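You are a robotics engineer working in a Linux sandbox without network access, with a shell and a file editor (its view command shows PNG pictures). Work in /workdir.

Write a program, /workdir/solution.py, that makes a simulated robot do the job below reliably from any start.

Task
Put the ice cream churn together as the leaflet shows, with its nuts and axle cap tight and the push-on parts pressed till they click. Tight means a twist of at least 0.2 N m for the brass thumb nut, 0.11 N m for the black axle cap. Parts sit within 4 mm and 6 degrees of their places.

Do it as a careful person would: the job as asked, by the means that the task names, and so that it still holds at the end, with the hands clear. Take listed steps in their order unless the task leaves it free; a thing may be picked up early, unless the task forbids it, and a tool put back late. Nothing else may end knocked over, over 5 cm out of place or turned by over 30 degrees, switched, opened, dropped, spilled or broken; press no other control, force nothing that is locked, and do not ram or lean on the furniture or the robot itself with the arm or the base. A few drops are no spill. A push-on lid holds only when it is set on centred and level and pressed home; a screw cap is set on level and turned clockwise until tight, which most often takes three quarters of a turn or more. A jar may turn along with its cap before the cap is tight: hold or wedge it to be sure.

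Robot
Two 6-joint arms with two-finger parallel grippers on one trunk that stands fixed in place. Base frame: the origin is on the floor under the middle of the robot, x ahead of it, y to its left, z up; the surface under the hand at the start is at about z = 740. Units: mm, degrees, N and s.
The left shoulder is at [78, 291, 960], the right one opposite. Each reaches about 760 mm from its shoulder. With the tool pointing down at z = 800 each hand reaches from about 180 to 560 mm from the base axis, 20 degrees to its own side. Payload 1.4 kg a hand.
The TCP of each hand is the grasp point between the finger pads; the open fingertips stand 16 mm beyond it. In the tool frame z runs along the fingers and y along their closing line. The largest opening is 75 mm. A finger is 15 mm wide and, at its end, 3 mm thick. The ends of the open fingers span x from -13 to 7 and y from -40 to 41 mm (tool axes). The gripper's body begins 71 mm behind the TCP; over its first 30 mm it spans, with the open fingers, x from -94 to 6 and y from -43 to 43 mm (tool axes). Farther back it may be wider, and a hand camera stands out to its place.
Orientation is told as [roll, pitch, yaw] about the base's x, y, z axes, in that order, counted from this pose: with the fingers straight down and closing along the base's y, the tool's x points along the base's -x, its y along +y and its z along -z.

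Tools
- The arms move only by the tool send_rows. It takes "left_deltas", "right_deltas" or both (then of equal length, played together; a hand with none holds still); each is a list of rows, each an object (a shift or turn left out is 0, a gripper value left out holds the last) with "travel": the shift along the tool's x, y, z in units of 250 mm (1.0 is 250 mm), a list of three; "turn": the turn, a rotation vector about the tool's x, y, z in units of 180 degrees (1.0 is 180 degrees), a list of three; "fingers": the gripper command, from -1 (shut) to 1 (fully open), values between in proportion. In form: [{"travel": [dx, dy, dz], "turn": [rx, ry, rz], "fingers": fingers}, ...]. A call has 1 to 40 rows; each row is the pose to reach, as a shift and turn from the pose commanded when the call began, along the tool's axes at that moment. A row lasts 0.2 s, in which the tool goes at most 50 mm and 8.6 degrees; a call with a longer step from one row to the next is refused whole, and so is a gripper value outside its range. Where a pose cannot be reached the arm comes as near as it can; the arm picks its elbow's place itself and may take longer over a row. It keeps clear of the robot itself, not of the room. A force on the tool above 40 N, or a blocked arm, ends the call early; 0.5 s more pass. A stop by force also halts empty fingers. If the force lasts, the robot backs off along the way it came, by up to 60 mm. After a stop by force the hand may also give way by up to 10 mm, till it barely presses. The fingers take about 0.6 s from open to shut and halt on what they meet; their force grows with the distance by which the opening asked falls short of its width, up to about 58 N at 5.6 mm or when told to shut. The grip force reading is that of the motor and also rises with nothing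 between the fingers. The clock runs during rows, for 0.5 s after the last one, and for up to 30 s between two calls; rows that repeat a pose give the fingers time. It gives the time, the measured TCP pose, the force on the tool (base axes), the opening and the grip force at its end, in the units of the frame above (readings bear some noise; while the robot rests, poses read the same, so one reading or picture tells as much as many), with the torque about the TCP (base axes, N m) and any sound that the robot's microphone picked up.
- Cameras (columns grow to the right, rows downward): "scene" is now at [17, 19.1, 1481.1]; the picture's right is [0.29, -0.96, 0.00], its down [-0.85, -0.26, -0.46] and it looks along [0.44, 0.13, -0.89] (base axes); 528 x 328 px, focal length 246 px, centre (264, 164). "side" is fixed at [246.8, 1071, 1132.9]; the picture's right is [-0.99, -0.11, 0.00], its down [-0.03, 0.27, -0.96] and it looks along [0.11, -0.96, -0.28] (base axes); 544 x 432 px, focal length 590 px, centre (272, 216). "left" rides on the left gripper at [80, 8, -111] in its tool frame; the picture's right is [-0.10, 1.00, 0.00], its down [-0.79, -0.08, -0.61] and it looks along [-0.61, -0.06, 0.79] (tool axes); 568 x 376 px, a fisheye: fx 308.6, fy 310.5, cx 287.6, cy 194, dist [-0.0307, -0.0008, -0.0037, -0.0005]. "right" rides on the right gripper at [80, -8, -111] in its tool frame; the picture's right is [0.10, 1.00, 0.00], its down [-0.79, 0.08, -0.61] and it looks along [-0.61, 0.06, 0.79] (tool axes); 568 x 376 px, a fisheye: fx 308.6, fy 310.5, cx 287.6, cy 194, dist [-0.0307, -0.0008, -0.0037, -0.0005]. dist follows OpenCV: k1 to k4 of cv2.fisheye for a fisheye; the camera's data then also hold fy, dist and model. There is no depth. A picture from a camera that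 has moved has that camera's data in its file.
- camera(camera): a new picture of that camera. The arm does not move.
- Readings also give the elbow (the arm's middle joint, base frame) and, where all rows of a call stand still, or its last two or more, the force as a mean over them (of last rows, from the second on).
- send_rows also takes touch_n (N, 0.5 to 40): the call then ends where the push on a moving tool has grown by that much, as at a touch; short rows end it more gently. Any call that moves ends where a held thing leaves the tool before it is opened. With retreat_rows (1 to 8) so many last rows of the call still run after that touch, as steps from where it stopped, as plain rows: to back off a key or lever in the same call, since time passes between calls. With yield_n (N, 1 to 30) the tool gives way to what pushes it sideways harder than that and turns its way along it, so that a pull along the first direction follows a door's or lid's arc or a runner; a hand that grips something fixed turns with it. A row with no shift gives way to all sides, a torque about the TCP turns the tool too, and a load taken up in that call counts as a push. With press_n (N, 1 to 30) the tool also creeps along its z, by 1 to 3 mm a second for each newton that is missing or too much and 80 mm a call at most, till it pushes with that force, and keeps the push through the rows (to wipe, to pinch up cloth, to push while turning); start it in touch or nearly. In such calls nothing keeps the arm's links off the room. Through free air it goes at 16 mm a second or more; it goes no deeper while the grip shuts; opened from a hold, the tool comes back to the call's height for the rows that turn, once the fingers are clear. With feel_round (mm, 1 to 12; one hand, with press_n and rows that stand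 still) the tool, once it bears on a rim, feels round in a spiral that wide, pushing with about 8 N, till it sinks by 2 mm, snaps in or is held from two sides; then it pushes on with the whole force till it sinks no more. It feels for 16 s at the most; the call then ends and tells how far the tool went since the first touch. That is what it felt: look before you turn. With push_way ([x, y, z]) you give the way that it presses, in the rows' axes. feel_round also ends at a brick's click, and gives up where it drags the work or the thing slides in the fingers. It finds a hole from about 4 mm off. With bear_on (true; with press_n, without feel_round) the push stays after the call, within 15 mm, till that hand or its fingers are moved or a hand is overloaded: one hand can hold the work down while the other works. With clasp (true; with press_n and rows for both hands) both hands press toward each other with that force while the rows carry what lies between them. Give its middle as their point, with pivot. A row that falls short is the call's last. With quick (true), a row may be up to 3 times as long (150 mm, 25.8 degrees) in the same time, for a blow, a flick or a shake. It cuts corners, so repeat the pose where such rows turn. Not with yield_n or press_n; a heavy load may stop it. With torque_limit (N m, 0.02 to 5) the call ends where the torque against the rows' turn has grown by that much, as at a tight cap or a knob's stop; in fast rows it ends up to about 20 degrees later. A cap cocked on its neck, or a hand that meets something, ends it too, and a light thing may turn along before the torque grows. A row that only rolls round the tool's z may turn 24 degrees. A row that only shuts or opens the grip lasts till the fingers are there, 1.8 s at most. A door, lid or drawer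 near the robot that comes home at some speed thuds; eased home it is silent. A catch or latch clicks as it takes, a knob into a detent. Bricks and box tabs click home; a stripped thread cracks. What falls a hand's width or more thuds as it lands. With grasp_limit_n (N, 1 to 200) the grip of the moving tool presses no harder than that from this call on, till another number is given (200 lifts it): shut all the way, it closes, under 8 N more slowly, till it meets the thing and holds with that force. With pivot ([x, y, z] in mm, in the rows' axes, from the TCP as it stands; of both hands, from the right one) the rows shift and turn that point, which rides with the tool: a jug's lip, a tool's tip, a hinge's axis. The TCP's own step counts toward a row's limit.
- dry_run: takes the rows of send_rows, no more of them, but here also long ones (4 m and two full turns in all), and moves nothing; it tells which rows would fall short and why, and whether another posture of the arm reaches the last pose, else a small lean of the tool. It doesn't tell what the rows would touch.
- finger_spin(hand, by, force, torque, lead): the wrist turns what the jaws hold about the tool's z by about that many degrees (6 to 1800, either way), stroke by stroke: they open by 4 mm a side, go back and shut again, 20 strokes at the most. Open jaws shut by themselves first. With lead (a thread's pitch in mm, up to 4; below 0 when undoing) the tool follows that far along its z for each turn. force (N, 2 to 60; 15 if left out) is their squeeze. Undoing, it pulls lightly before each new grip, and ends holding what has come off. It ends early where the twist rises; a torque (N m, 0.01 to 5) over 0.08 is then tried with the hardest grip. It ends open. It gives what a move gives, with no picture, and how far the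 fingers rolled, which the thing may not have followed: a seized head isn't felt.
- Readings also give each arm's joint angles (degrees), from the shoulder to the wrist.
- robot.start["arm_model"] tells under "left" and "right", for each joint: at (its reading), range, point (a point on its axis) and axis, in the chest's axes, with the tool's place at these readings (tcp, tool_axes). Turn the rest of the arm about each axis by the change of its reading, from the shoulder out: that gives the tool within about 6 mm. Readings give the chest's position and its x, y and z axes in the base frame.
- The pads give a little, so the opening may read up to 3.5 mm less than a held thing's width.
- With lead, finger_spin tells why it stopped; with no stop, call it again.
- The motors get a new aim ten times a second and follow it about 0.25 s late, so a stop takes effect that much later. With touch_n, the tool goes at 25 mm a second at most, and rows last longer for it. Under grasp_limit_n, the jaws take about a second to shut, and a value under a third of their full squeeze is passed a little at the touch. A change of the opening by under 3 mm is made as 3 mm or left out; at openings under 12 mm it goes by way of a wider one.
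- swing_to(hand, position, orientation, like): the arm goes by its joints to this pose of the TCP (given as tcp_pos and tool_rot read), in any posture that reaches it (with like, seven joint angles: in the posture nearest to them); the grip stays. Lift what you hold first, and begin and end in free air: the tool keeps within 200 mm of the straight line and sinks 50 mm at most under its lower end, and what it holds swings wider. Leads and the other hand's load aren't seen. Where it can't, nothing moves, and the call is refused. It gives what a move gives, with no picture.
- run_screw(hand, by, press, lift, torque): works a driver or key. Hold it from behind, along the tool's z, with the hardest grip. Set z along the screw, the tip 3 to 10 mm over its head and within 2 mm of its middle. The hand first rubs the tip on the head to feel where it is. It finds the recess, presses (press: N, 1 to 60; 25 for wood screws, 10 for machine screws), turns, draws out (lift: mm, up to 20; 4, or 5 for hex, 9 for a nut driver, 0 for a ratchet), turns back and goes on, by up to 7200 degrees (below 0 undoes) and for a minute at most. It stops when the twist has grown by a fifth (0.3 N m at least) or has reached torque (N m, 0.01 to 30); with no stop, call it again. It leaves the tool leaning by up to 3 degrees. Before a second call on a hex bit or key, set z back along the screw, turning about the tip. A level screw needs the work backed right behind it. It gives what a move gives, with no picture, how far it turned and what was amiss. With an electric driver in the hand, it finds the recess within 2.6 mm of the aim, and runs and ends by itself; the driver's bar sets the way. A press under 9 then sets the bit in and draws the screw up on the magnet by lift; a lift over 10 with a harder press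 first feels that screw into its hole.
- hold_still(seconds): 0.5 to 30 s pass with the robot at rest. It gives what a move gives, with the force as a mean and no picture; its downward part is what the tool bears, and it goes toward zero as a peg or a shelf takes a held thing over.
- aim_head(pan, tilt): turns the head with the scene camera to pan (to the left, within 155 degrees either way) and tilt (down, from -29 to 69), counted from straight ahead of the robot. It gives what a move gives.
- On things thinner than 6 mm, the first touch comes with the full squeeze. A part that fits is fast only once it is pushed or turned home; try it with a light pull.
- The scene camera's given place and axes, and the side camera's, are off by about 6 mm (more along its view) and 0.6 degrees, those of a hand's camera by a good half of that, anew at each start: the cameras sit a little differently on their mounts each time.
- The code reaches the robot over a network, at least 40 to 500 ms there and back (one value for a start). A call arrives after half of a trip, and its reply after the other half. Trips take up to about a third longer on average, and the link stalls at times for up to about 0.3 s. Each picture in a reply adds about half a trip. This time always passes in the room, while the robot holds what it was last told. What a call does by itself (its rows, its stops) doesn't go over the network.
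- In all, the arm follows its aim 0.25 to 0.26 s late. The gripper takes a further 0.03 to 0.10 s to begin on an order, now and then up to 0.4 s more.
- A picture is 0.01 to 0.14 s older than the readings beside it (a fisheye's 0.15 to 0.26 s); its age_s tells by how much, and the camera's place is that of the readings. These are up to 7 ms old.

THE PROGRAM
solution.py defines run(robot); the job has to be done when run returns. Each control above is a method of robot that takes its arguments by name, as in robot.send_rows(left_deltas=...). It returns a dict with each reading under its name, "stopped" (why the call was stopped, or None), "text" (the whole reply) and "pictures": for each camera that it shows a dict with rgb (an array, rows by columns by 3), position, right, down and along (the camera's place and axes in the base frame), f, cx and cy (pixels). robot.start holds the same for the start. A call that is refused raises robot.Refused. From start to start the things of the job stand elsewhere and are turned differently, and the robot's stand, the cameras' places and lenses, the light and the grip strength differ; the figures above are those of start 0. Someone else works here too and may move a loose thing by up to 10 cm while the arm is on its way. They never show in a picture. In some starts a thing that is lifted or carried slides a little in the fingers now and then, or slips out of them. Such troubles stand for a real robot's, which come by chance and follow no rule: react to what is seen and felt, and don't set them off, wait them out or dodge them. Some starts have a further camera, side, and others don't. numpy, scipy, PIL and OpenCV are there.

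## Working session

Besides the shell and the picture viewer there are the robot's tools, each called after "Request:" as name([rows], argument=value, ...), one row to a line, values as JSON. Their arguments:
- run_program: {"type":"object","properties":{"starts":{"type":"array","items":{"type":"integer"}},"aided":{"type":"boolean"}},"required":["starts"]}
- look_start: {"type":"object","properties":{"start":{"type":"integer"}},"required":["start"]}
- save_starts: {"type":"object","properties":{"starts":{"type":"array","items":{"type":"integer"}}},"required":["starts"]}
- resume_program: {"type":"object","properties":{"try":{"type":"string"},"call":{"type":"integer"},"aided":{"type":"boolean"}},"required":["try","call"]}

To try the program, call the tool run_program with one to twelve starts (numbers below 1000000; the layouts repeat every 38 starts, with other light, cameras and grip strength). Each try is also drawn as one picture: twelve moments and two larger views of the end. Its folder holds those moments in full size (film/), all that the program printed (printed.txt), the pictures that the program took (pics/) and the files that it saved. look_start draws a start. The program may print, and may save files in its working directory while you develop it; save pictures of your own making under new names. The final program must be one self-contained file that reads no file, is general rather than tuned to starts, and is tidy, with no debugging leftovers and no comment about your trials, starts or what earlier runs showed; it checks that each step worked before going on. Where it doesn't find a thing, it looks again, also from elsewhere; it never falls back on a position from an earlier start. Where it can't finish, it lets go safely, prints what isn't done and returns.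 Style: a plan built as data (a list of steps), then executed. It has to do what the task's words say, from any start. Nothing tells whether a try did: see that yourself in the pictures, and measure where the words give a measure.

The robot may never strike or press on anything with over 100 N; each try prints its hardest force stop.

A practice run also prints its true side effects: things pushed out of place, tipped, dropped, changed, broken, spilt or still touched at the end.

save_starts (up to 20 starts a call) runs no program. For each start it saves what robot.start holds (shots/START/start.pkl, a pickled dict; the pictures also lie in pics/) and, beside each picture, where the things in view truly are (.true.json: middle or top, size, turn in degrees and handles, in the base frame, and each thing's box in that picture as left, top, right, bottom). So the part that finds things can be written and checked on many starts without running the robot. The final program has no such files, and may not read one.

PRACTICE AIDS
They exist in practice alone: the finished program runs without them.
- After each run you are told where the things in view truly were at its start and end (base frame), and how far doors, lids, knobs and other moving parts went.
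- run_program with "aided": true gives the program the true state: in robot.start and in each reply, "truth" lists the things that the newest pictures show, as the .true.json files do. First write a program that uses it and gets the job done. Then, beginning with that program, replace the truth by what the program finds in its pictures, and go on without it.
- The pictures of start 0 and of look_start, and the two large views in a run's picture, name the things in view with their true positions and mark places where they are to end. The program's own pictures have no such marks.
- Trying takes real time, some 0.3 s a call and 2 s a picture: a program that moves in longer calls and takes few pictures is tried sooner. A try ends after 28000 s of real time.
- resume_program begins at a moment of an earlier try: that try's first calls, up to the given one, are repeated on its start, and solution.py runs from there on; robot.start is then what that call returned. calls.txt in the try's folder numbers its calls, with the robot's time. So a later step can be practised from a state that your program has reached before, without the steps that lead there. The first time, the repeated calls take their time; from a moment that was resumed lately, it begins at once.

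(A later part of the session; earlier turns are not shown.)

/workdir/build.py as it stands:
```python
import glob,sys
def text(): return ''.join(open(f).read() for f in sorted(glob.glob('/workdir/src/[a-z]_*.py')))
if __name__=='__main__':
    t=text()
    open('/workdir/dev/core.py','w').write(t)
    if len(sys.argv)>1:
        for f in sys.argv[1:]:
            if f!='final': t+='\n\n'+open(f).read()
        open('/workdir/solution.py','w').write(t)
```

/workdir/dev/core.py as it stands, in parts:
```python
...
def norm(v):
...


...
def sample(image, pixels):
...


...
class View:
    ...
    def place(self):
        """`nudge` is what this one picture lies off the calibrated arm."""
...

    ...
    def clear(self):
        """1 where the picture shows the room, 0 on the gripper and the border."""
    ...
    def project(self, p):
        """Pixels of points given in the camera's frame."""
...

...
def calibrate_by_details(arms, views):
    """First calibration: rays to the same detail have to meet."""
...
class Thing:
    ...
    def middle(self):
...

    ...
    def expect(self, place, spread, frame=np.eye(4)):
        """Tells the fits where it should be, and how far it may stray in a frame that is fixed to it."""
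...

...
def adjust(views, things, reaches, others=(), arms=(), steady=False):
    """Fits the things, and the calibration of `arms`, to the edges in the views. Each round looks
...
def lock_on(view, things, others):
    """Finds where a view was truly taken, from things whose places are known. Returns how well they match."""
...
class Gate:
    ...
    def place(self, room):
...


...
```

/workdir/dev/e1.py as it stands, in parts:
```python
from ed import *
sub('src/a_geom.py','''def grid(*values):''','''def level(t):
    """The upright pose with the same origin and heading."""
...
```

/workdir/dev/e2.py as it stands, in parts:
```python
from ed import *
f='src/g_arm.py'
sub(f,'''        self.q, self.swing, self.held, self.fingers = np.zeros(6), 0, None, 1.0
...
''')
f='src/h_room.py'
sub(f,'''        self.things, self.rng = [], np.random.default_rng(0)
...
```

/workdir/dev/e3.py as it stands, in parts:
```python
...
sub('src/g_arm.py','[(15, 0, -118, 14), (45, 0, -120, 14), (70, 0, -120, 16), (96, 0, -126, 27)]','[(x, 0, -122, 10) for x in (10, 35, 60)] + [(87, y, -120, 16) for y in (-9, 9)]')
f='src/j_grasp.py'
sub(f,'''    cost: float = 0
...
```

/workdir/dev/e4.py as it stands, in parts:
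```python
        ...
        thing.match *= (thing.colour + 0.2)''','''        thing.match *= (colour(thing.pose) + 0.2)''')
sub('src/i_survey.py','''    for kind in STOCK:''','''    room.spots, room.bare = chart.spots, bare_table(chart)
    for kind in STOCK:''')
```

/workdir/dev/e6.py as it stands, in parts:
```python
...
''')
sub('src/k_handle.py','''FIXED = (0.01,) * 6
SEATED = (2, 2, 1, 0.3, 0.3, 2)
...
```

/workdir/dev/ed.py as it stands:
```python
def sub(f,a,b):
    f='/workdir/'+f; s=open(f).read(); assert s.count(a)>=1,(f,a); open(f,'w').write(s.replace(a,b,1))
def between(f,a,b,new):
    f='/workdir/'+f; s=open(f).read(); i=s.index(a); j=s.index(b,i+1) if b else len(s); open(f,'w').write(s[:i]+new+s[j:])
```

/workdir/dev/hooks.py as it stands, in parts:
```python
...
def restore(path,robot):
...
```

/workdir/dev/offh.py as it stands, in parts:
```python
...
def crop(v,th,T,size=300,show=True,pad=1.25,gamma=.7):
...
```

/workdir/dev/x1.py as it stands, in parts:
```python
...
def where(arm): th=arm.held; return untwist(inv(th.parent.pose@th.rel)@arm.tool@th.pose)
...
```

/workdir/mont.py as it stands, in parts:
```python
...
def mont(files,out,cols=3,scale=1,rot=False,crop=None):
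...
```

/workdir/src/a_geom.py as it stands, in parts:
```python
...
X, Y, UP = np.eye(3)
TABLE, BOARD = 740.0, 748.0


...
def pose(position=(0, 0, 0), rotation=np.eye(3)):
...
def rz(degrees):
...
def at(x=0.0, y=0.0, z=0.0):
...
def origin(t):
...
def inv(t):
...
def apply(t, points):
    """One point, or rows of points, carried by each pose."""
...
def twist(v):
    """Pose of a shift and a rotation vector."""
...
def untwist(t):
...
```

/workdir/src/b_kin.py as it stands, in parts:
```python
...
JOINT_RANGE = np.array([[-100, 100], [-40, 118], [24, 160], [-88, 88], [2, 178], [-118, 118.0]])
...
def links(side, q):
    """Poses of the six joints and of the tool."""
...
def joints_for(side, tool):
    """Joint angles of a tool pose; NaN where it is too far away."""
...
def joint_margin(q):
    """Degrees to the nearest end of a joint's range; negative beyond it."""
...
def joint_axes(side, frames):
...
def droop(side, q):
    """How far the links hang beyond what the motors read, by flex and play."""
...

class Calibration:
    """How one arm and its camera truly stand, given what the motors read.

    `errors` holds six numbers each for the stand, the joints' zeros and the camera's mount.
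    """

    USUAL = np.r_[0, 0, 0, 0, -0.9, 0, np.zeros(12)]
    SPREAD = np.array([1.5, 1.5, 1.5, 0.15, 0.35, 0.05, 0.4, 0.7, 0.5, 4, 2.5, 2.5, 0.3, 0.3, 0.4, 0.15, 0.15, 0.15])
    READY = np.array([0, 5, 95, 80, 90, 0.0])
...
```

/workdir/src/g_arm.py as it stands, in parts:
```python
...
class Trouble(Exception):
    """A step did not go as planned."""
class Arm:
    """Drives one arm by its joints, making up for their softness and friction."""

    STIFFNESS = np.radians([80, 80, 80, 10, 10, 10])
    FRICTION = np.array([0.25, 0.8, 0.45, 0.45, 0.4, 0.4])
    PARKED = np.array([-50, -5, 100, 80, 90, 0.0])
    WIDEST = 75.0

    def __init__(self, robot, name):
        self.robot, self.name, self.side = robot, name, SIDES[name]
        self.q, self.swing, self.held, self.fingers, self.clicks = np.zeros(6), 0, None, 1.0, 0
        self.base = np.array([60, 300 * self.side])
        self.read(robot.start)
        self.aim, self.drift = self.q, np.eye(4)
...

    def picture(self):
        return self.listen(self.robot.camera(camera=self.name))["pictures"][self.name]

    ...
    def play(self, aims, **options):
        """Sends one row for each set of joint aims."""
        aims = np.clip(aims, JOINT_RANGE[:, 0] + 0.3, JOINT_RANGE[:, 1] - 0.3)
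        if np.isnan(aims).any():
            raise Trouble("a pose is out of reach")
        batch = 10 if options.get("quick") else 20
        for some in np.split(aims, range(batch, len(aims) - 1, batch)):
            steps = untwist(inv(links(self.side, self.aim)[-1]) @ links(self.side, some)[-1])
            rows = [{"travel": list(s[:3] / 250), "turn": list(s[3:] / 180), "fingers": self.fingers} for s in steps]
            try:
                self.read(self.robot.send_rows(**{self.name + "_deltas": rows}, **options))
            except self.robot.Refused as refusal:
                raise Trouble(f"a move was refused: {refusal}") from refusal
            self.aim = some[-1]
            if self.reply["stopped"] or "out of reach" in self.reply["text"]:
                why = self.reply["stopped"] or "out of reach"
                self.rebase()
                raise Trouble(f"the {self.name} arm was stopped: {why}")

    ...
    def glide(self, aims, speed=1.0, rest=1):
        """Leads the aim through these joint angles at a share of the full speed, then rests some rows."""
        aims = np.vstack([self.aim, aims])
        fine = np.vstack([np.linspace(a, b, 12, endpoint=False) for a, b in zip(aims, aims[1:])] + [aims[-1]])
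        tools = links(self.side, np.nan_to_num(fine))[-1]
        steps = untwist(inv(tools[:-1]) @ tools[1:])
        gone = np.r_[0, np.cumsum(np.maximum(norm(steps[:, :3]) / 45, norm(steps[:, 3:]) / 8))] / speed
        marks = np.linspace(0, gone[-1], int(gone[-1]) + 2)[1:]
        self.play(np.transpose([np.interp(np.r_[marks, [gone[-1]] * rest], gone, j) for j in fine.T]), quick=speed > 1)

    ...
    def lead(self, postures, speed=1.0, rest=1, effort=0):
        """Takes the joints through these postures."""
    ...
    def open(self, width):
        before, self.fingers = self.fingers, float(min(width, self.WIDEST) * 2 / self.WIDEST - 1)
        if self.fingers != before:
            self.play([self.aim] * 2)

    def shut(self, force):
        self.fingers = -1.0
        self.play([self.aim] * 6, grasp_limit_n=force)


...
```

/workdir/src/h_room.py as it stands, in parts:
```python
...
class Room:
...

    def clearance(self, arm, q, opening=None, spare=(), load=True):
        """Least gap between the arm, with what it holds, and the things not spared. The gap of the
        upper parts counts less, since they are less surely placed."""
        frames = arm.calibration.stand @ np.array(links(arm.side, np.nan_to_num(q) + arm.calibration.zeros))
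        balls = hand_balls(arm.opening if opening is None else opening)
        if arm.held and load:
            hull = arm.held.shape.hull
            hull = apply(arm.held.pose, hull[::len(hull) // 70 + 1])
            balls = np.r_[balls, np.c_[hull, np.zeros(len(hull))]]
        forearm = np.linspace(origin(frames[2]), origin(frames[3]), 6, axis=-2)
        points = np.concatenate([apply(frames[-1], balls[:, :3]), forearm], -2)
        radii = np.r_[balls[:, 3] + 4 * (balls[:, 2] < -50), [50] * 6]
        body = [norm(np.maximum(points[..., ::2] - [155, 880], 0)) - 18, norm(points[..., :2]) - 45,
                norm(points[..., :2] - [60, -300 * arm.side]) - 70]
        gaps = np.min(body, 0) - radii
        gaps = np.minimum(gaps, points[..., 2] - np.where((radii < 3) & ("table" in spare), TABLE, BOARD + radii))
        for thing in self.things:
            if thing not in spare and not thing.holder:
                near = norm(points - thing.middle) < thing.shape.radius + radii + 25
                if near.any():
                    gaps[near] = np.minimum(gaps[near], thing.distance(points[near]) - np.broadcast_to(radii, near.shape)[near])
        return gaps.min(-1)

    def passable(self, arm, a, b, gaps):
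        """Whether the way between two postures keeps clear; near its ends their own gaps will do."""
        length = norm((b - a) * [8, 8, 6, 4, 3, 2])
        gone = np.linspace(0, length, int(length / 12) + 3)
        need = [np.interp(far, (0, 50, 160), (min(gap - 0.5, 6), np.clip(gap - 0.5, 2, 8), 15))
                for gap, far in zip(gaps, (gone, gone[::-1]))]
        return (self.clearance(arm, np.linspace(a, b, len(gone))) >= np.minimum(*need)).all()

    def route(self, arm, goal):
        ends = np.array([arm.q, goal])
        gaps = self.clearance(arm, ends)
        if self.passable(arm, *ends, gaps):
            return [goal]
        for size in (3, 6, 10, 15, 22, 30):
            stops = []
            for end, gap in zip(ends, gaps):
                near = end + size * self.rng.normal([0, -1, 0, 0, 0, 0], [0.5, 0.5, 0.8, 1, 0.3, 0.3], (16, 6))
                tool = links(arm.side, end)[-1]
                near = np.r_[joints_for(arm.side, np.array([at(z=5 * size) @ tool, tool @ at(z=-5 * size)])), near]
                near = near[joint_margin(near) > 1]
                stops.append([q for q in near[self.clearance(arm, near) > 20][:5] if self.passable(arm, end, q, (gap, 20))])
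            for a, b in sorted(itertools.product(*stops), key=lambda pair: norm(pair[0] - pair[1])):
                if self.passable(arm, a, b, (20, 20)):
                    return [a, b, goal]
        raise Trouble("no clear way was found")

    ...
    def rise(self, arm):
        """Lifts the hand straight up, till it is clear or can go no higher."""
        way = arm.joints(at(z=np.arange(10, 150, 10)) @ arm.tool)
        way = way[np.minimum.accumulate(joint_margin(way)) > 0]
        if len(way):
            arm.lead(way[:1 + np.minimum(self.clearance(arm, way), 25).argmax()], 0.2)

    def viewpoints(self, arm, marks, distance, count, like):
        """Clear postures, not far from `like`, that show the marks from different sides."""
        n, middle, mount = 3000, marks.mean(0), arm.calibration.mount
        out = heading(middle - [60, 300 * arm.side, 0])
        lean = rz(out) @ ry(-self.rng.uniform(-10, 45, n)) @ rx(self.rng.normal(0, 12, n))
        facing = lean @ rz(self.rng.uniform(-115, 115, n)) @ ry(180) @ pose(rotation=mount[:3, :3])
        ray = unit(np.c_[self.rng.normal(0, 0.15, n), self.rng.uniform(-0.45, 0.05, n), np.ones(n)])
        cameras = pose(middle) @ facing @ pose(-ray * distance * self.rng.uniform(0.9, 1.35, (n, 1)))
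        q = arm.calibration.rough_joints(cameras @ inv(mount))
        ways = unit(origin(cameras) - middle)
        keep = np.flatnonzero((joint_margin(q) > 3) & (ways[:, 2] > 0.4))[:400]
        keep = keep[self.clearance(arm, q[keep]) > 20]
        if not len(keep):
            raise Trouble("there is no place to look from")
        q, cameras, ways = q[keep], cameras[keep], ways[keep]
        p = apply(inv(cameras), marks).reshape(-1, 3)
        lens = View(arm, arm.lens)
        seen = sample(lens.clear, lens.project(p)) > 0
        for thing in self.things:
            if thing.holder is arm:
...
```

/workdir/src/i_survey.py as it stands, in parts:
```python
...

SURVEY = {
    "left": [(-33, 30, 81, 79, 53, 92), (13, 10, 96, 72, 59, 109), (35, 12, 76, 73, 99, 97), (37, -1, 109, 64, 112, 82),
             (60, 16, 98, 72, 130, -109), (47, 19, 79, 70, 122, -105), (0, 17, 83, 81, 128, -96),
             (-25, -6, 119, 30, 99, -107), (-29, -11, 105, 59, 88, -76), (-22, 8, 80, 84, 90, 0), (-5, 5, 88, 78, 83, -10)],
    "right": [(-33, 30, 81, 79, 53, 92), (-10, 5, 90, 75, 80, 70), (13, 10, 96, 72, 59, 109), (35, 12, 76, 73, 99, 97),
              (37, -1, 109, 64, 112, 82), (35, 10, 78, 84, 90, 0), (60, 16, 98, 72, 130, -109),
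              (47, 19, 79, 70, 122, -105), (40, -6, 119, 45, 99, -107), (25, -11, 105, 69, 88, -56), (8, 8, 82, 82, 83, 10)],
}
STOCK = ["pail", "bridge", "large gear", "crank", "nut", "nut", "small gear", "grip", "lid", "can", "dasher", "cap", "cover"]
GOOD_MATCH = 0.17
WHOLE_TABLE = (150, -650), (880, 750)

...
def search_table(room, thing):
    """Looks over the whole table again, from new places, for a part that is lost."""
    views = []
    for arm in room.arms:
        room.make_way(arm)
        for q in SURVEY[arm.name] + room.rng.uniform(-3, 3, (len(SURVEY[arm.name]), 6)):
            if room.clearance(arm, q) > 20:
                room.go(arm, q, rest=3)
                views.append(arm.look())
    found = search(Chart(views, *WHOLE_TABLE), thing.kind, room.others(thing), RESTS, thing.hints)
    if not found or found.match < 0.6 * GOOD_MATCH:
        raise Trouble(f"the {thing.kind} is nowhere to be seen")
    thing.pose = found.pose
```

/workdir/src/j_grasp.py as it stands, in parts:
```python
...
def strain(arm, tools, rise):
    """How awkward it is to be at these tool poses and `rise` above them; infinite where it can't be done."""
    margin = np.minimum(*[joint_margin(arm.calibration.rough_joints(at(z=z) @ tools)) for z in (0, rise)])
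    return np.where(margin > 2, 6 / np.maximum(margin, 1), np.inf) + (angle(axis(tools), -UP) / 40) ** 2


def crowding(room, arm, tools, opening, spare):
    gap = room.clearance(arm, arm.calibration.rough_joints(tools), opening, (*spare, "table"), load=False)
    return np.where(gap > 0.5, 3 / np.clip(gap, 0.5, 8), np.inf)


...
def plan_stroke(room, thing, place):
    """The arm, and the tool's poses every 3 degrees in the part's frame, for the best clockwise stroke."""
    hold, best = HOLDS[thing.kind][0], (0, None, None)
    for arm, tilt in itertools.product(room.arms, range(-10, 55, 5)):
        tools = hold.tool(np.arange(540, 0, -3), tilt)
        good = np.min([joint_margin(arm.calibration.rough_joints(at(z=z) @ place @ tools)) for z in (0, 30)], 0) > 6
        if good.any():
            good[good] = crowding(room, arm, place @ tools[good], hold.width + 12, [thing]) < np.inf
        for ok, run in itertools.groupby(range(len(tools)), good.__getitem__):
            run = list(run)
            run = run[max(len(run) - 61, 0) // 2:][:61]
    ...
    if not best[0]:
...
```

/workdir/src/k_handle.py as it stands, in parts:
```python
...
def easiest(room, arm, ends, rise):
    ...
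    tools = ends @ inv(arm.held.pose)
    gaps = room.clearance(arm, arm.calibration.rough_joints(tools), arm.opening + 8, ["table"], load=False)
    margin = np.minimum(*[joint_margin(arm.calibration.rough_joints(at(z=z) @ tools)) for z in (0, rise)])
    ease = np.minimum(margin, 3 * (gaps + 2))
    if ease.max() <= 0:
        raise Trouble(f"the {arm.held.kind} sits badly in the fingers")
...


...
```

```bash
cd /workdir && grep -h "!! trouble" runs/032_start*/log.txt | sed -e "s/\[.*//" | awk '{$1="";$2="";print}' | sort | uniq -c | sort -rn | cut -c1-170; grep -E "large gear|trouble" runs/032_start15/log.txt | cut -c1-170 | tail -22
```

```text
      9   !! trouble the fingers did not get to the grip
      6   !! trouble the grip is nowhere to be seen
      6   !! trouble the fingers did not get to the nut
      5   !! trouble no hand can take the crank to its place
      4   !! trouble the churn is not where it was
      3   !! trouble no hand can take the small gear to its place
      2   !! trouble the left arm was stopped: out of reach
      1   !! trouble the right arm was stopped: stopped in row 6 (right hand): the arm was blocked; the commanded pose is now the measured one
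      1   !! trouble the right arm was stopped: stopped in row 5 (right hand): the held thing left the tool; the commanded pose is now the measured one
      1   !! trouble the nut could not be fitted
      1   !! trouble the lid is stuck
      1   !! trouble the lid is not on its seat
      1   !! trouble the lid does not go on
      1   !! trouble the lid could not be fitted
      1   !! trouble the left arm was stopped: stopped in row 8 (left hand): the held thing left the tool; the commanded pose is now the measured one
      1   !! trouble the grip could not be fitted
      1   !! trouble the fingers did not get to the large gear
      1   !! trouble the fingers did not get to the can
      1   !! trouble the dasher is not on its seat
      1   !! trouble the crank has moved
      1   !! trouble the cap has moved
      1   !! trouble no hand can take the cap to its place
      1   !! trouble no hand can take the can to its place
 815  1717    search large gear 0.18 [475. -73. 762.] 1
 815  1717    search large gear 0.18 [476. -72. 762.] 3
 815  1717  inspect large gear (475.7 -72.2 761.8 y18 t3.8 m0.22) T(471 -69 762 y-98 t0)
 823  1739 !! trouble the fingers did not get to the large gear ['persist', 'carry_out', 'fetch', 'pick', 'take_hold']
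 833  1754 == 7 large gear cpu 77
 840  1769    search large gear 0.11 [478. -73. 756.] 1
 840  1769    search large gear 0.17 [476. -70. 758.] 3
 846  1779    search large gear 0.29 [474. -72. 760.] 1
 852  1788    search large gear 0.18 [476. -71. 763.] 1
 852  1788    search large gear 0.19 [476. -71. 763.] 3
 852  1788  inspect large gear (476.1 -70.9 763.0 y20 t0.9 m0.22) T(471 -69 762 y-98 t0)
 860  1806  hold large gear (476.0 -70.9 762.9 y20 t0.7 m0.24) T(472 -72 762 y-98 t0) lock 0.25 off [-0.81 -1.51  1.44] 19.8
 862  1808 == fit large gear cpu 80
 866  1821  approach large gear (400.5 115.3 949.4 y-103 t0.7 m0.26) T(400 114 950 y137 t1) drift [ 0.2  0.5 -0.6 -0.1 -0.1  0. ] q [ 19.  20.  86.  70.  83. 101.]
 882  1852  release large gear (401.5 116.5 895.5 y-103 t0.4 m0.25) T(401 116 896 y137 t0)
 892  1866  churn 0.39 pail (385.5 82.3 815.7 y62 t0.3 m0.61) T(385 83 815 y62 t0) large gear (402.2 115.5 897.2 y-103 t0.2 m0.29) T(402 115 896 y137 t0)
1007  2110 !! trouble no hand can take the crank to its place ['_run_code', '<module>', 'run', 'run', 'persist', 'carry_out', 'fetch']
1045  2181 !! trouble no hand can take the crank to its place ['_run_code', '<module>', 'run', 'run', 'persist', 'carry_out', 'fetch']
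1083  2255 !! trouble no hand can take the crank to its place ['_run_code', '<module>', 'run', 'run', 'persist', 'carry_out', 'fetch']
1121  2329 !! trouble no hand can take the crank to its place ['_run_code', '<module>', 'run', 'run', 'persist', 'carry_out', 'fetch']
1159  2405 !! trouble no hand can take the crank to its place ['_run_code', '<module>', 'run', 'run', 'persist', 'carry_out', 'fetch']
    if _S['robot'].t>LIMIT or _S.get('troubles',0)>MAXT: raise SystemExit('dev limit')
```

```bash
cd /workdir && cp -r src src_old2 && cd dev && cat > e40.py <<'E'
from ed import *
f='src/b_kin.py'
between(f,'class Calibration:',None,'''def capped(turns):
    return turns / np.maximum(abs(turns).max(-1, keepdims=True) / 8.6, 1)


class Calibration:
    """How one arm and its camera truly stand, given what the motors read.

    `errors` holds six numbers each for the stand, the joints' zeros and the camera's mount. The stand makes
    up for the zeros, but only as far as a small turn of each joint can: an outstretched arm falls short of it.
    """

    USUAL = np.r_[0, 0, 1.5, 0, -0.9, 0, np.zeros(12)]
    SPREAD = np.array([1.5, 1.5, 1.5, 0.15, 0.35, 0.4, 0.8, 0.7, 0.5, 4, 2.5, 2.5, 0.3, 0.3, 0.4, 0.15, 0.15, 0.15])
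    READY = np.array([0, 5, 95, 80, 90, 0.0])
    SHOULDER_PLAY = 0.15

    def __init__(self, side, mount, errors=USUAL):
        self.side, self.given_mount, self.errors = side, mount, errors
        self.zeros = errors[6:12]
        self.mount = twist(errors[12:]) @ mount
        read, true = origin(links(side, [self.READY, self.READY + self.zeros])[-1])
        self.stand = pose(read) @ twist(errors[:6]) @ rz(side * self.zeros[0]) @ pose(-true)

    def changed(self, by):
        return Calibration(self.side, self.given_mount, self.errors + by)

    def true_joints(self, q, swing=0):
        """`swing` is the sign of the shoulder's last move, which sets its play."""
        q = q + self.zeros - np.multiply.outer(swing * self.SHOULDER_PLAY, np.eye(6)[0])
        q = q + droop(self.side, q)
        frames = links(self.side, q)
        moves = [np.concatenate([np.radians(np.cross(origin(frame), way)), way], -1)
                 for frame, way in zip(frames, joint_axes(self.side, frames))]
        return q + capped(np.linalg.inv(np.stack(moves, -1)) @ untwist(self.stand))

    def tool(self, q, swing=0):
        return links(self.side, self.true_joints(q, swing))[-1]

    def rough_joints(self, tool):
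        """What the motors would read at a pose, to about a degree; NaN where the arm would be straight."""
        true = joints_for(self.side, tool)
        q = true - self.zeros - capped(true - joints_for(self.side, inv(self.stand) @ tool))
        return np.where(true[..., 2:3] > JOINT_RANGE[2, 0] + 2, q, np.nan)

    def joints(self, tool, swing=0):
        q = true = joints_for(self.side, tool)
        for _ in range(6):
            q = q + true - self.true_joints(q, swing)
        return q
''')
f='src/g_arm.py'
sub(f,'PARKED = np.array([-50, -5, 100, 80, 90, 0.0])','PARKED = np.array([-45, -15, 110, 80, 90, 0.0])')
sub(f,'''    def picture(self):''','''    def margin(self, tools, rise=0):
        """Degrees to the nearest end of a joint's range, at these tool poses and `rise` above them."""
        return np.min([joint_margin(self.calibration.rough_joints(at(z=z) @ tools)) for z in {0, rise}], 0)

    def picture(self):''')
sub(f,'''        aims = np.clip(aims, JOINT_RANGE[:, 0] + 0.3, JOINT_RANGE[:, 1] - 0.3)
        if np.isnan(aims).any():
            raise Trouble("a pose is out of reach")
''','')
sub(f,'''        aims = np.vstack([self.aim, aims])
''','''        if np.isnan(aims).any():
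            raise Trouble("a pose is out of reach")
        aims = np.vstack([self.aim, np.clip(aims, JOINT_RANGE[:, 0] + 0.3, JOINT_RANGE[:, 1] - 0.3)])
''')
sub(f,'links(self.side, np.nan_to_num(fine))','links(self.side, fine)')
sub(f,'self.play([self.aim] * 2)','self.play(np.tile(self.aim, (2, 1)))')
sub(f,'self.play([self.aim] * 6, grasp_limit_n=force)','self.play(np.tile(self.aim, (6, 1)), grasp_limit_n=force)')
sub('src/a_geom.py','TABLE, BOARD = 740.0, 748.0','TABLE, BOARD = 740.0, 748.0\nWALL = -590.0  # The y beyond which a wall may stand.')
f='src/h_room.py'
sub(f,'def clearance(self, arm, q, opening','def clearance(self, arm, tools, opening')
sub(f,'frames = arm.calibration.stand @ np.array(links(arm.side, np.nan_to_num(q) + arm.calibration.zeros))','frames = links(arm.side, np.nan_to_num(joints_for(arm.side, tools)))')
sub(f,'np.concatenate([apply(frames[-1], balls[:, :3]), forearm], -2)','np.concatenate([apply(tools, balls[:, :3]), forearm], -2)')
sub(f,'[60, -300 * arm.side]) - 70]','[60, -300 * arm.side]) - 70, points[..., 1] - WALL]')
sub(f,'''    def passable(self''','''    def gap_at(self, arm, q):
        return self.clearance(arm, arm.calibration.tool(q))

    def passable(self''')
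sub(f,'(self.clearance(arm, np.linspace(a, b, len(gone)))','(self.gap_at(arm, np.linspace(a, b, len(gone)))')
sub(f,'''        ends = np.array([arm.q, goal])
        gaps = self.clearance(arm, ends)
''','''        if joint_margin(goal) < -3:
            raise Trouble("a pose is out of reach")
        ends = np.array([arm.q, goal])
        gaps = self.gap_at(arm, ends)
''')
sub(f,'near[self.clearance(arm, near) > 20]','near[self.gap_at(arm, near) > 20]')
between(f,'        way = arm.joints(at(z=np.arange(10, 150, 10))','    def viewpoints','''        tools = at(z=np.arange(10, 150, 10)) @ arm.tool
        way = arm.joints(tools)
        if count := (np.minimum.accumulate(joint_margin(way)) > 0).sum():
            arm.lead(way[:1 + np.minimum(self.clearance(arm, tools[:count]), 25).argmax()], 0.2)

''')
sub(f,'keep[self.clearance(arm, q[keep]) > 20]','keep[self.gap_at(arm, q[keep]) > 20]')
f='src/i_survey.py'
between(f,'SURVEY = {','STOCK =','''SURVEY = {
    "left": [(-33, 30, 81, 79, 53, 92), (13, 10, 96, 72, 59, 109), (20, 48, 27, 85, 90, 100), (35, 12, 76, 73, 99, 97),
             (37, -1, 109, 64, 112, 82), (60, 16, 98, 72, 130, -109), (47, 19, 79, 70, 122, -105),
             (22, 49, 27, 85, 110, -100), (0, 17, 83, 81, 128, -96), (-25, -6, 119, 30, 99, -107),
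             (-29, -11, 105, 59, 88, -76), (-22, 8, 80, 84, 90, 0), (-5, 5, 88, 78, 83, -10)],
    "right": [(-28, 30, 81, 79, 56, 92), (-10, 5, 90, 75, 80, 70), (13, 10, 96, 72, 59, 109), (12, 48, 27, 85, 90, 100),
              (35, 12, 76, 73, 99, 97), (37, -1, 109, 64, 112, 82), (35, 10, 78, 84, 90, 0), (60, 16, 98, 72, 130, -109),
              (47, 19, 79, 70, 122, -105), (38, 49, 27, 85, 105, -100), (40, -6, 119, 45, 99, -107),
              (25, -11, 105, 69, 88, -56), (8, 8, 82, 82, 83, 10)],
}
''')
sub(f,'room.clearance(arm, q) > 20','room.gap_at(arm, q) > 20')
f='src/j_grasp.py'
sub(f,'margin = np.minimum(*[joint_margin(arm.calibration.rough_joints(at(z=z) @ tools)) for z in (0, rise)])','margin = arm.margin(tools, rise)')
sub(f,'room.clearance(arm, arm.calibration.rough_joints(tools), opening,','room.clearance(arm, tools, opening,')
sub(f,'good = np.min([joint_margin(arm.calibration.rough_joints(at(z=z) @ place @ tools)) for z in (0, 30)], 0) > 6','good = arm.margin(place @ tools, 30) > 6')
f='src/k_handle.py'
between(f,'    gaps = room.clearance(arm, arm.calibration.rough_joints(tools)','    if ease.max()','''    gaps = room.clearance(arm, tools, arm.opening + 8, ["table"], load=False)
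    ease = np.minimum(arm.margin(tools, rise), 3 * (gaps + 2))
''')
E
python3 e40.py && cat > t37.py <<'E'
from offh import *
for s in sys.argv[1:]:
    room=restore(f'/workdir/runs/033_start{s}/sweep.pkl',None)
    views=room.sv+[v for v in room.sw[1::2] if v.q[2]<30 and v.q[5]>-45][:9]
    for a in room.arms:
        e=a.calibration.errors.copy(); e[5]=-a.side*e[6]; e[6]=0; a.calibration=Calibration(a.side,a.calibration.given_mount,e)
    for v in room.sv+room.sw: v.nudge=np.zeros(6); v.place()
    parts=room.things[1:]
    print(s,len(views),calibrate_by_details(room.arms,views))
    adjust(views,parts,(3,2,2,1.5,1.5),parts,room.arms)
    for a in room.arms: print('  ',a.name,a.calibration.errors.round(1),'nudge rms',np.sqrt(np.mean([v.nudge**2 for v in views if v.arm is a],0)).round(2))
    T=[t for t in parts if t.match>.2 and t.kind!='grip']
    for v in room.sw[1::2]:
        v.place(); c0=v.camera; m=lock_on(v,T,room.things); p=apply(c0,[0,0,200])
        if v.q[2]<65: print('     ',v.arm.name[0],v.q.round(),'%.2f'%m,(apply(v.camera@inv(c0),p)-p).round(1),abs(v.arm.calibration.joints(v.arm.calibration.tool(v.q))-v.q).max().round(3),(v.arm.calibration.rough_joints(v.arm.calibration.tool(v.q))-v.q).round(1))
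E
time python3 t37.py 37 34 8
```

```text
37 27 (5782, 0.49239017640954685)
   left [-1.1  0.3  2.5  0.1 -0.6  0.3  0.1  0.   0.4 -1.  -1.  -0.4  0.3  0.1  0.4  0.1 -0.  -0. ] nudge rms [0.12 0.11 0.18 0.04 0.05 0.03]
   right [-0.6  0.   3.3 -0.  -1.  -0.1 -1.1  0.7  0.2  5.8  0.  -2.7  0.2  0.1  0.1  0.2 -0.1 -0. ] nudge rms [0.17 0.18 0.26 0.06 0.06 0.03]
      r [ 8. 51. 60. 48. 90. -0.] 0.51 [-0.8  1.2  0.5] 0.0 [ 0.   0.4 -0.   0.2  0.   0. ]
      r [ 8. 56. 52. 52. 90. -0.] 0.52 [-0.8  1.4  0.7] 0.0 [0.  0.4 0.  0.2 0.  0. ]
      r [ 8. 61. 42. 57. 90. -0.] 0.55 [-0.8  0.8  0.3] 0.0 [-0.   0.4 -0.   0.3 -0.   0. ]
      r [ 8. 66. 33. 61. 90.  0.] 0.54 [-0.6  0.8  0.3] 0.0 [nan nan nan nan nan nan]
      r [ 8. 71. 26. 64. 90.  0.] 0.56 [-0.   0.   0.5] 0.0 [nan nan nan nan nan nan]
      r [ 8. 78. 21. 61. 90. -0.] 0.57 [ 0.  -1.9 -0. ] 1.891 [nan nan nan nan nan nan]
      r [  8.  76.  25.  59.  90. -90.] 0.44 [ 0.5 -2.3 -1.4] 0.0 [nan nan nan nan nan nan]
      r [  8.  70.  28.  62.  90. -90.] 0.45 [ 0.3 -1.8 -0.5] 0.0 [nan nan nan nan nan nan]
      r [  8.  65.  38.  57.  90. -90.] 0.45 [-0.1 -1.6 -0.8] 0.0 [-0.   0.4 -0.   0.3 -0.   0. ]
      r [  8.  58.  51.  51.  90. -90.] 0.47 [-0.2 -1.9 -1.3] 0.0 [ 0.   0.4  0.   0.2 -0.   0. ]
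      r [  8.  52.  63.  45.  90. -90.] 0.50 [-0.4 -1.7 -1.3] 0.0 [ 0.1  0.4  0.   0.2 -0.   0. ]
      l [ 8. 41. 61. 58. 90. -0.] 0.49 [ 0.2 -1.3 -0.3] 0.0 [-0.   0.3  0.   0.3  0.  -0. ]
      l [ 8. 46. 52. 62. 90.  0.] 0.49 [-0.1 -1.5 -0.1] 0.0 [-0.   0.4  0.   0.3  0.  -0. ]
      l [ 8. 51. 43. 66. 90.  0.] 0.49 [ 0.2 -0.2 -0.2] 0.0 [-0.   0.4  0.1  0.2  0.  -0. ]
      l [ 8. 55. 35. 70. 90. -0.] 0.47 [ 0.3  0.3 -0.2] 0.0 [-0.   0.3  0.2  0.2  0.  -0. ]
      l [ 8. 61. 26. 74. 90.  0.] 0.48 [ 0.1 -0.1 -0.1] 0.005 [-0.   0.   0.8 -0.1  0.  -0. ]
      l [ 8. 70. 20. 71. 90. -0.] 0.46 [1.4 1.7 0.2] 0.002 [ 0.1 -1.1  3.5 -1.6 -0.   0. ]
      l [ 8. 75. 18. 68. 90. -0.] 0.46 [2.3 1.8 3.7] 0.0 [ 0.2  0.2  1.4 -0.6 -0.1  0.1]
      l [  8.  53.  44.  64.  90. -90.] 0.49 [ 0.7  0.5 -1.2] 0.0 [-0.   0.4  0.1  0.2 -0.  -0. ]
      l [  8.  46.  55.  59.  90. -90.] 0.47 [ 0.6  1.3 -1.2] 0.0 [-0.   0.4  0.   0.3 -0.  -0. ]
34 27 (5667, 0.5330862890418211)
   left [ 2.2  2.   2.9 -0.  -1.1 -0.8  0.   0.7  0.7 -1.9  2.6  2.   0.2  0.3  0.3  0.   0.1 -0. ] nudge rms [0.15 0.11 0.26 0.03 0.05 0.04]
   right [-0.9 -1.1  2.8 -0.2 -1.2  0.5 -0.3  0.7  0.4  3.6  1.8  2.1  0.4  0.  -0.2  0.1 -0.2 -0. ] nudge rms [0.17 0.15 0.23 0.06 0.06 0.04]
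      r [ 8. 51. 61. 48. 90.  0.] 0.49 [ 0.8 -0.8 -0.2] 0.0 [ 0.   0.2  0.3  0.1 -0.   0. ]
      r [ 8. 56. 52. 52. 90. -0.] 0.49 [-0.3  1.6 -0.1] 0.0 [0.1 0.3 0.  0.2 0.  0. ]
      r [ 8. 61. 42. 57. 90.  0.] 0.47 [-0.5  2.3 -0.4] 0.0 [ 0.   0.4 -0.   0.2 -0.   0. ]
      r [ 8. 66. 32. 62. 90. -0.] 0.46 [-0.3  2.7 -0.3] 0.0 [nan nan nan nan nan nan]
      r [ 8. 70. 27. 63. 90.  0.] 0.47 [ 0.  -0.1 -0.2] 0.0 [nan nan nan nan nan nan]
      r [ 8. 76. 25. 58. 90.  0.] 0.45 [-0.   0.2 -0.4] 0.0 [nan nan nan nan nan nan]
      r [  8.  77.  21.  61.  90. -90.] 0.28 [-0.6  0.9 -0.1] 1.459 [nan nan nan nan nan nan]
      r [  8.  71.  27.  63.  90. -90.] 0.33 [-0.6  0.1 -1.1] 0.0 [nan nan nan nan nan nan]
      r [  8.  64.  39.  57.  90. -90.] 0.33 [-0.3 -0.8 -1.1] 0.0 [ 0.   0.4  0.   0.3 -0.   0. ]
      r [  8.  58.  51.  51.  90. -90.] 0.35 [-0.1 -1.8 -1.3] 0.0 [ 0.   0.4  0.   0.2 -0.   0. ]
      r [  8.  52.  63.  45.  90. -90.] 0.37 [ 0.5 -2.2 -1.1] 0.0 [ 0.   0.1  0.4  0.1 -0.   0. ]
      l [ 8. 41. 60. 59. 90. -0.] 0.58 [ 0.1 -2.2 -0. ] 0.0 [ 0.   0.3  0.   0.3 -0.   0. ]
      l [ 8. 45. 53. 62. 90. -0.] 0.56 [ 0.2 -1.8  0.1] 0.0 [ 0.   0.3  0.   0.3 -0.   0. ]
      l [ 8. 51. 43. 67. 90.  0.] 0.58 [-0.  -2.9  0.3] 0.0 [ 0.   0.4  0.1  0.3 -0.   0. ]
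      l [ 8. 56. 34. 71. 90. -0.] 0.59 [ 0.3 -1.5  0. ] 0.0 [ 0.   0.4  0.1  0.2 -0.   0. ]
      l [ 8. 61. 24. 75. 90. -0.] 0.58 [ 0.   0.1 -0. ] 0.0 [nan nan nan nan nan nan]
      l [ 8. 66. 26. 68. 90.  0.] 0.57 [ 0.4  0.6 -0.1] 0.0 [ 0.   0.3  0.3  0.1 -0.   0. ]
      l [ 8. 71. 25. 63. 90. -0.] 0.51 [ 0.4  0.4 -0. ] 0.001 [ 0.   0.2  0.6  0.  -0.   0. ]
      l [  8.  64.  25.  71.  90. -90.] 0.49 [ 0.2 -3.2 -0.2] 0.0 [ 0.   0.3  0.2  0.2 -0.1  0. ]
      l [  8.  58.  34.  69.  90. -90.] 0.50 [ 0.3 -0.1 -0.7] 0.0 [ 0.   0.4  0.1  0.2 -0.1  0. ]
      l [  8.  52.  43.  65.  90. -90.] 0.52 [ 0.4 -0.4 -0.7] 0.0 [ 0.   0.4  0.1  0.3 -0.1  0. ]
      l [  8.  46.  55.  59.  90. -90.] 0.52 [ 0.3  0.4 -0.6] 0.0 [ 0.   0.4  0.   0.3 -0.   0. ]
8 26 (6446, 0.6352776915916848)
   left [ 0.6  0.3  4.1  0.2 -0.5  0.8 -1.1  0.9 -0.2 -2.6 -4.6  2.5  0.1  0.1 -0.3 -0.   0.  -0. ] nudge rms [0.11 0.16 0.18 0.05 0.07 0.07]
   right [-0.6 -1.2  3.1 -0.3 -1.3  0.1  0.2  0.8  0.3 -0.8 -0.2 -3.   0.6  0.1  0.   0.1 -0.1 -0. ] nudge rms [0.12 0.15 0.21 0.03 0.04 0.04]
      r [ 8. 51. 61. 48. 90. -0.] 0.46 [1.2 0.5 0.3] 0.0 [-0.   0.4  0.   0.3 -0.  -0. ]
      r [ 8. 56. 52. 52. 90.  0.] 0.49 [1.4 0.4 0.5] 0.0 [-0.   0.4  0.   0.3 -0.  -0. ]
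      r [ 8. 61. 42. 57. 90.  0.] 0.46 [1.5 0.5 0.6] 0.0 [-0.   0.4  0.   0.3 -0.  -0. ]
      r [ 8. 66. 33. 62. 90.  0.] 0.44 [1.2 0.2 0.6] 0.0 [-0.   0.4  0.1  0.2 -0.  -0. ]
      r [ 8. 72. 24. 65. 90. -0.] 0.44 [ 1.7 -0.7  0.7] 0.019 [-0.  -0.   0.9 -0.2  0.  -0. ]
      r [ 8. 77. 25. 59. 90. -0.] 0.39 [2.5 1.1 1.1] 0.019 [-0.  -0.1  1.  -0.2 -0.  -0. ]
      r [  8.  76.  25.  59.  90. -90.] 0.41 [ 3.1  0.1 -0.8] 0.012 [-0.  -0.   0.9 -0.2 -0.  -0. ]
      r [  8.  70.  30.  61.  90. -90.] 0.45 [ 2.4  0.8 -0.1] 0.0 [-0.   0.3  0.3  0.2 -0.  -0. ]
      r [  8.  64.  40.  56.  90. -90.] 0.45 [ 2.2 -0.2 -0.3] 0.0 [-0.   0.4  0.1  0.3 -0.  -0. ]
      r [  8.  58.  51.  51.  90. -90.] 0.44 [ 1.7 -0.7 -0.7] 0.0 [-0.   0.4  0.   0.3 -0.  -0. ]
      r [  8.  52.  62.  46.  90. -90.] 0.44 [ 1.7  0.4 -0.5] 0.0 [-0.   0.4  0.   0.3 -0.  -0. ]
      l [ 8. 40. 61. 58. 90. -0.] 0.37 [ 1.7 -0.2  0.4] 0.0 [0.  0.2 0.4 0.1 0.1 0. ]
      l [ 8. 46. 52. 62. 90. -0.] 0.38 [1.7 0.  0.4] 0.0 [ 0.   0.1  0.6 -0.1  0.1  0. ]
      l [ 8. 51. 43. 66. 90.  0.] 0.36 [1.7 0.4 0.7] 0.003 [ 0.  -0.2  1.3 -0.4  0.1  0. ]
      l [ 8. 56. 34. 71. 90.  0.] 0.33 [0.8 2.9 1.3] 0.0 [0.1 0.6 0.  0.1 0.1 0.2]
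      l [ 8. 60. 27. 73. 90. -0.] 0.39 [-0.1  3.7  1.5] 0.0 [nan nan nan nan nan nan]
      l [ 8. 67. 25. 68. 90. -0.] 0.42 [0.  3.8 1.6] 0.0 [nan nan nan nan nan nan]
      l [  8.  64.  27.  71.  90. -90.] 0.39 [-0.5  4.   1.8] 0.0 [nan nan nan nan nan nan]
      l [  8.  58.  33.  68.  90. -90.] 0.42 [-0.2  1.4  2. ] 0.0 [ 0.1  0.6 -0.   0.2  0.   0.1]
      l [  8.  53.  43.  64.  90. -90.] 0.42 [2.  0.7 1.4] 0.004 [ 0.  -0.2  1.4 -0.4  0.   0. ]
      l [  8.  46.  55.  59.  90. -90.] 0.45 [1.4 1.  1.4] 0.0 [ 0.   0.1  0.6 -0.   0.   0. ]
real	0m27.298s
user	0m26.816s
sys	0m0.444s
```

```bash
cd /workdir/dev && sed -i 's/USUAL = np.r_\[0, 0, 1.5, 0, -0.9, 0, np.zeros(12)\]/USUAL = np.r_[0, 0, 2.8, 0, -0.9, 0, 0, 0.6, np.zeros(10)]/' ../src/b_kin.py && cat > t38.py <<'E'
from offh import *
ims=[]
for s in (37,34,8):
    room=restore(f'/workdir/runs/033_start{s}/sweep.pkl',None)
    for kind in ('large gear','small gear'):
        th=[t for t in room.things if t.kind==kind][0]; V=[]
        for v in room.sw[1::2]+room.sv:
            c=apply(inv(v.camera),th.middle); u=v.project(c)
            if c[2]>0 and 40<u[0]<528 and 40<u[1]<336 and v.clear[int(u[1]),int(u[0])]: V.append((norm(c),len(V),v))
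        for d,_,v in sorted(V)[:1]:
            th.expect(th.pose,(8,8,8,2,2,30)); adjust([v],[th],(4,3,2,1.5),room.things,steady=True); print(s,kind,d,th.match,th.sightings)
            ims+=[crop(v,th,[th],show=False),crop(v,th,[th])]
mont(ims,'/workdir/v/a.png',4)
E
python3 t38.py
```

```text
37 large gear 278.0518347901628 0.13218496863271464 177.0
37 small gear 348.8116277275039 0.40851011803054094 77.0
34 large gear 275.2068357630648 0.3404417567691353 182.0
34 small gear 367.0295297408664 0.3327555842312943 86.0
8 large gear 223.16314156441905 0.2365344297241668 180.0
8 small gear 361.52424697661144 0.26994069041210605 85.0
```

View /workdir/v/a.png

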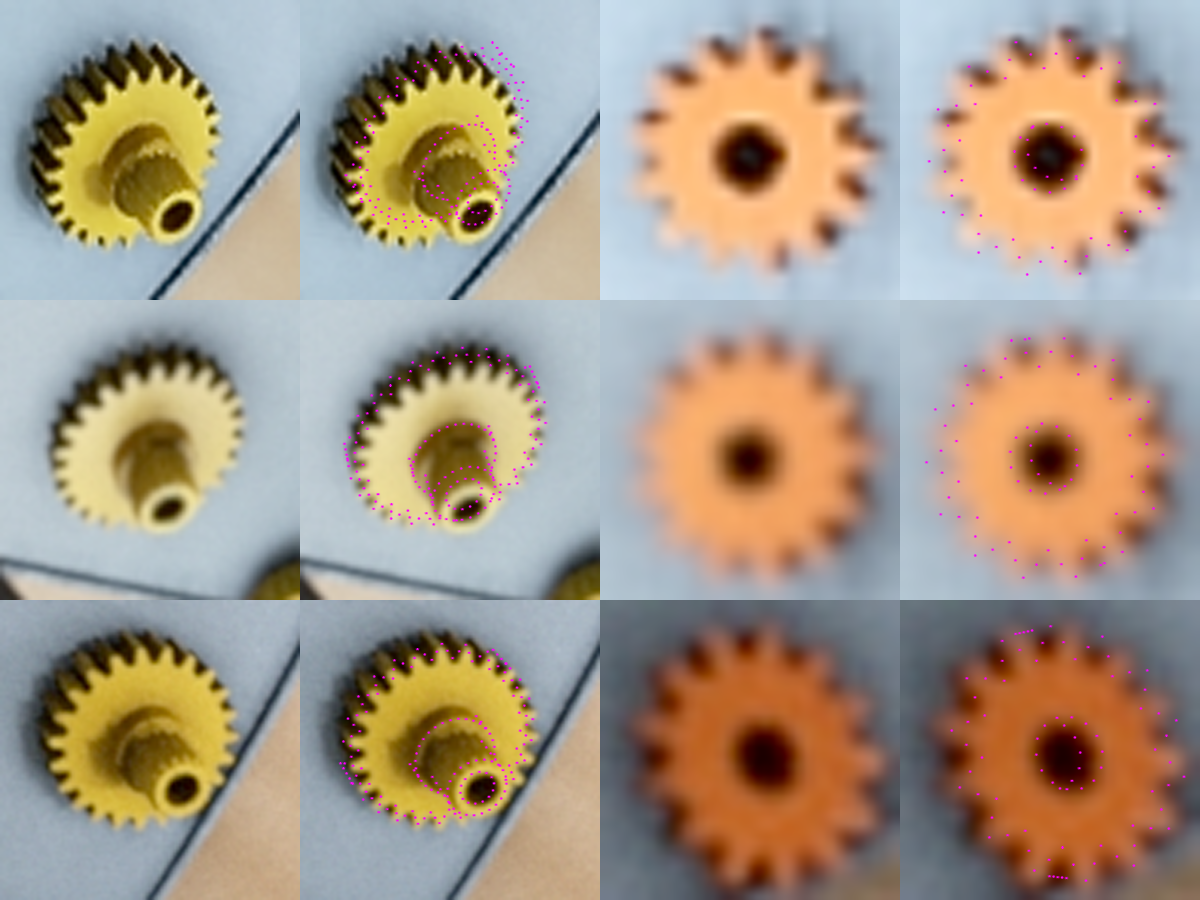

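```bash
cd /workdir/dev && cat > t39.py <<'E'
from offh import *
from scipy.optimize import minimize
ims=[]
for s in (37,8):
    room=restore(f'/workdir/runs/033_start{s}/sweep.pkl',None)
    for kind in ('large gear',):
        th=[t for t in room.things if t.kind==kind][0]; V=[]
        for v in room.sw[1::2]+room.sv:
            c=apply(inv(v.camera),th.middle); u=v.project(c)
            if c[2]>0 and 40<u[0]<528 and 40<u[1]<336 and v.clear[int(u[1]),int(u[0])]: V.append((norm(c),len(V),v))
        d,_,v=sorted(V)[0]; base=at(*th.middle[:2],758)
        x,y=np.meshgrid(np.arange(-45,45,.2),np.arange(-45,45,.2))
        im=sample(v.rgb,v.project(apply(inv(v.camera)@base,np.stack([x,y,0*x],-1).reshape(-1,3))).reshape(x.shape+(2,)))
        r=im[...,0].astype(float); m=np.uint8((r>.8*np.percentile(r[150:300,150:300],80))&(im[...,2]<.75*r))
        m=cv2.morphologyEx(m,cv2.MORPH_OPEN,np.ones((15,15))); c=max(cv2.findContours(m,cv2.RETR_EXTERNAL,cv2.CHAIN_APPROX_NONE)[0],key=len); (cx,cy),R=cv2.minEnclosingCircle(c)
        pol=cv2.warpPolar(im,(150,900),(cx,cy),150,cv2.INTER_LINEAR).transpose(1,0,2)
        print(s,cx,cy,R*.2,[(rr*.2,abs(np.fft.rfft(pol[rr,:,0].astype(float))[10:]).argmax()+10) for rr in range(100,135,5)])
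        ims+=[im]
        for rr in (21.4,25.1): cv2.circle(im,(int(cx),int(cy)),int(rr*5),(255,0,255))
mont(ims,'/workdir/v/a.png',2)
E
python3 t39.py
```

```text
37 254.4517822265625 233.8392791748047 22.92036590576172 [(20.0, 10), (21.0, 23), (22.0, 23), (23.0, 23), (24.0, 23), (25.0, 23), (26.0, 12)]
8 226.4854736328125 231.2062530517578 23.618614196777344 [(20.0, 10), (21.0, 23), (22.0, 23), (23.0, 23), (24.0, 23), (25.0, 23), (26.0, 24)]
```

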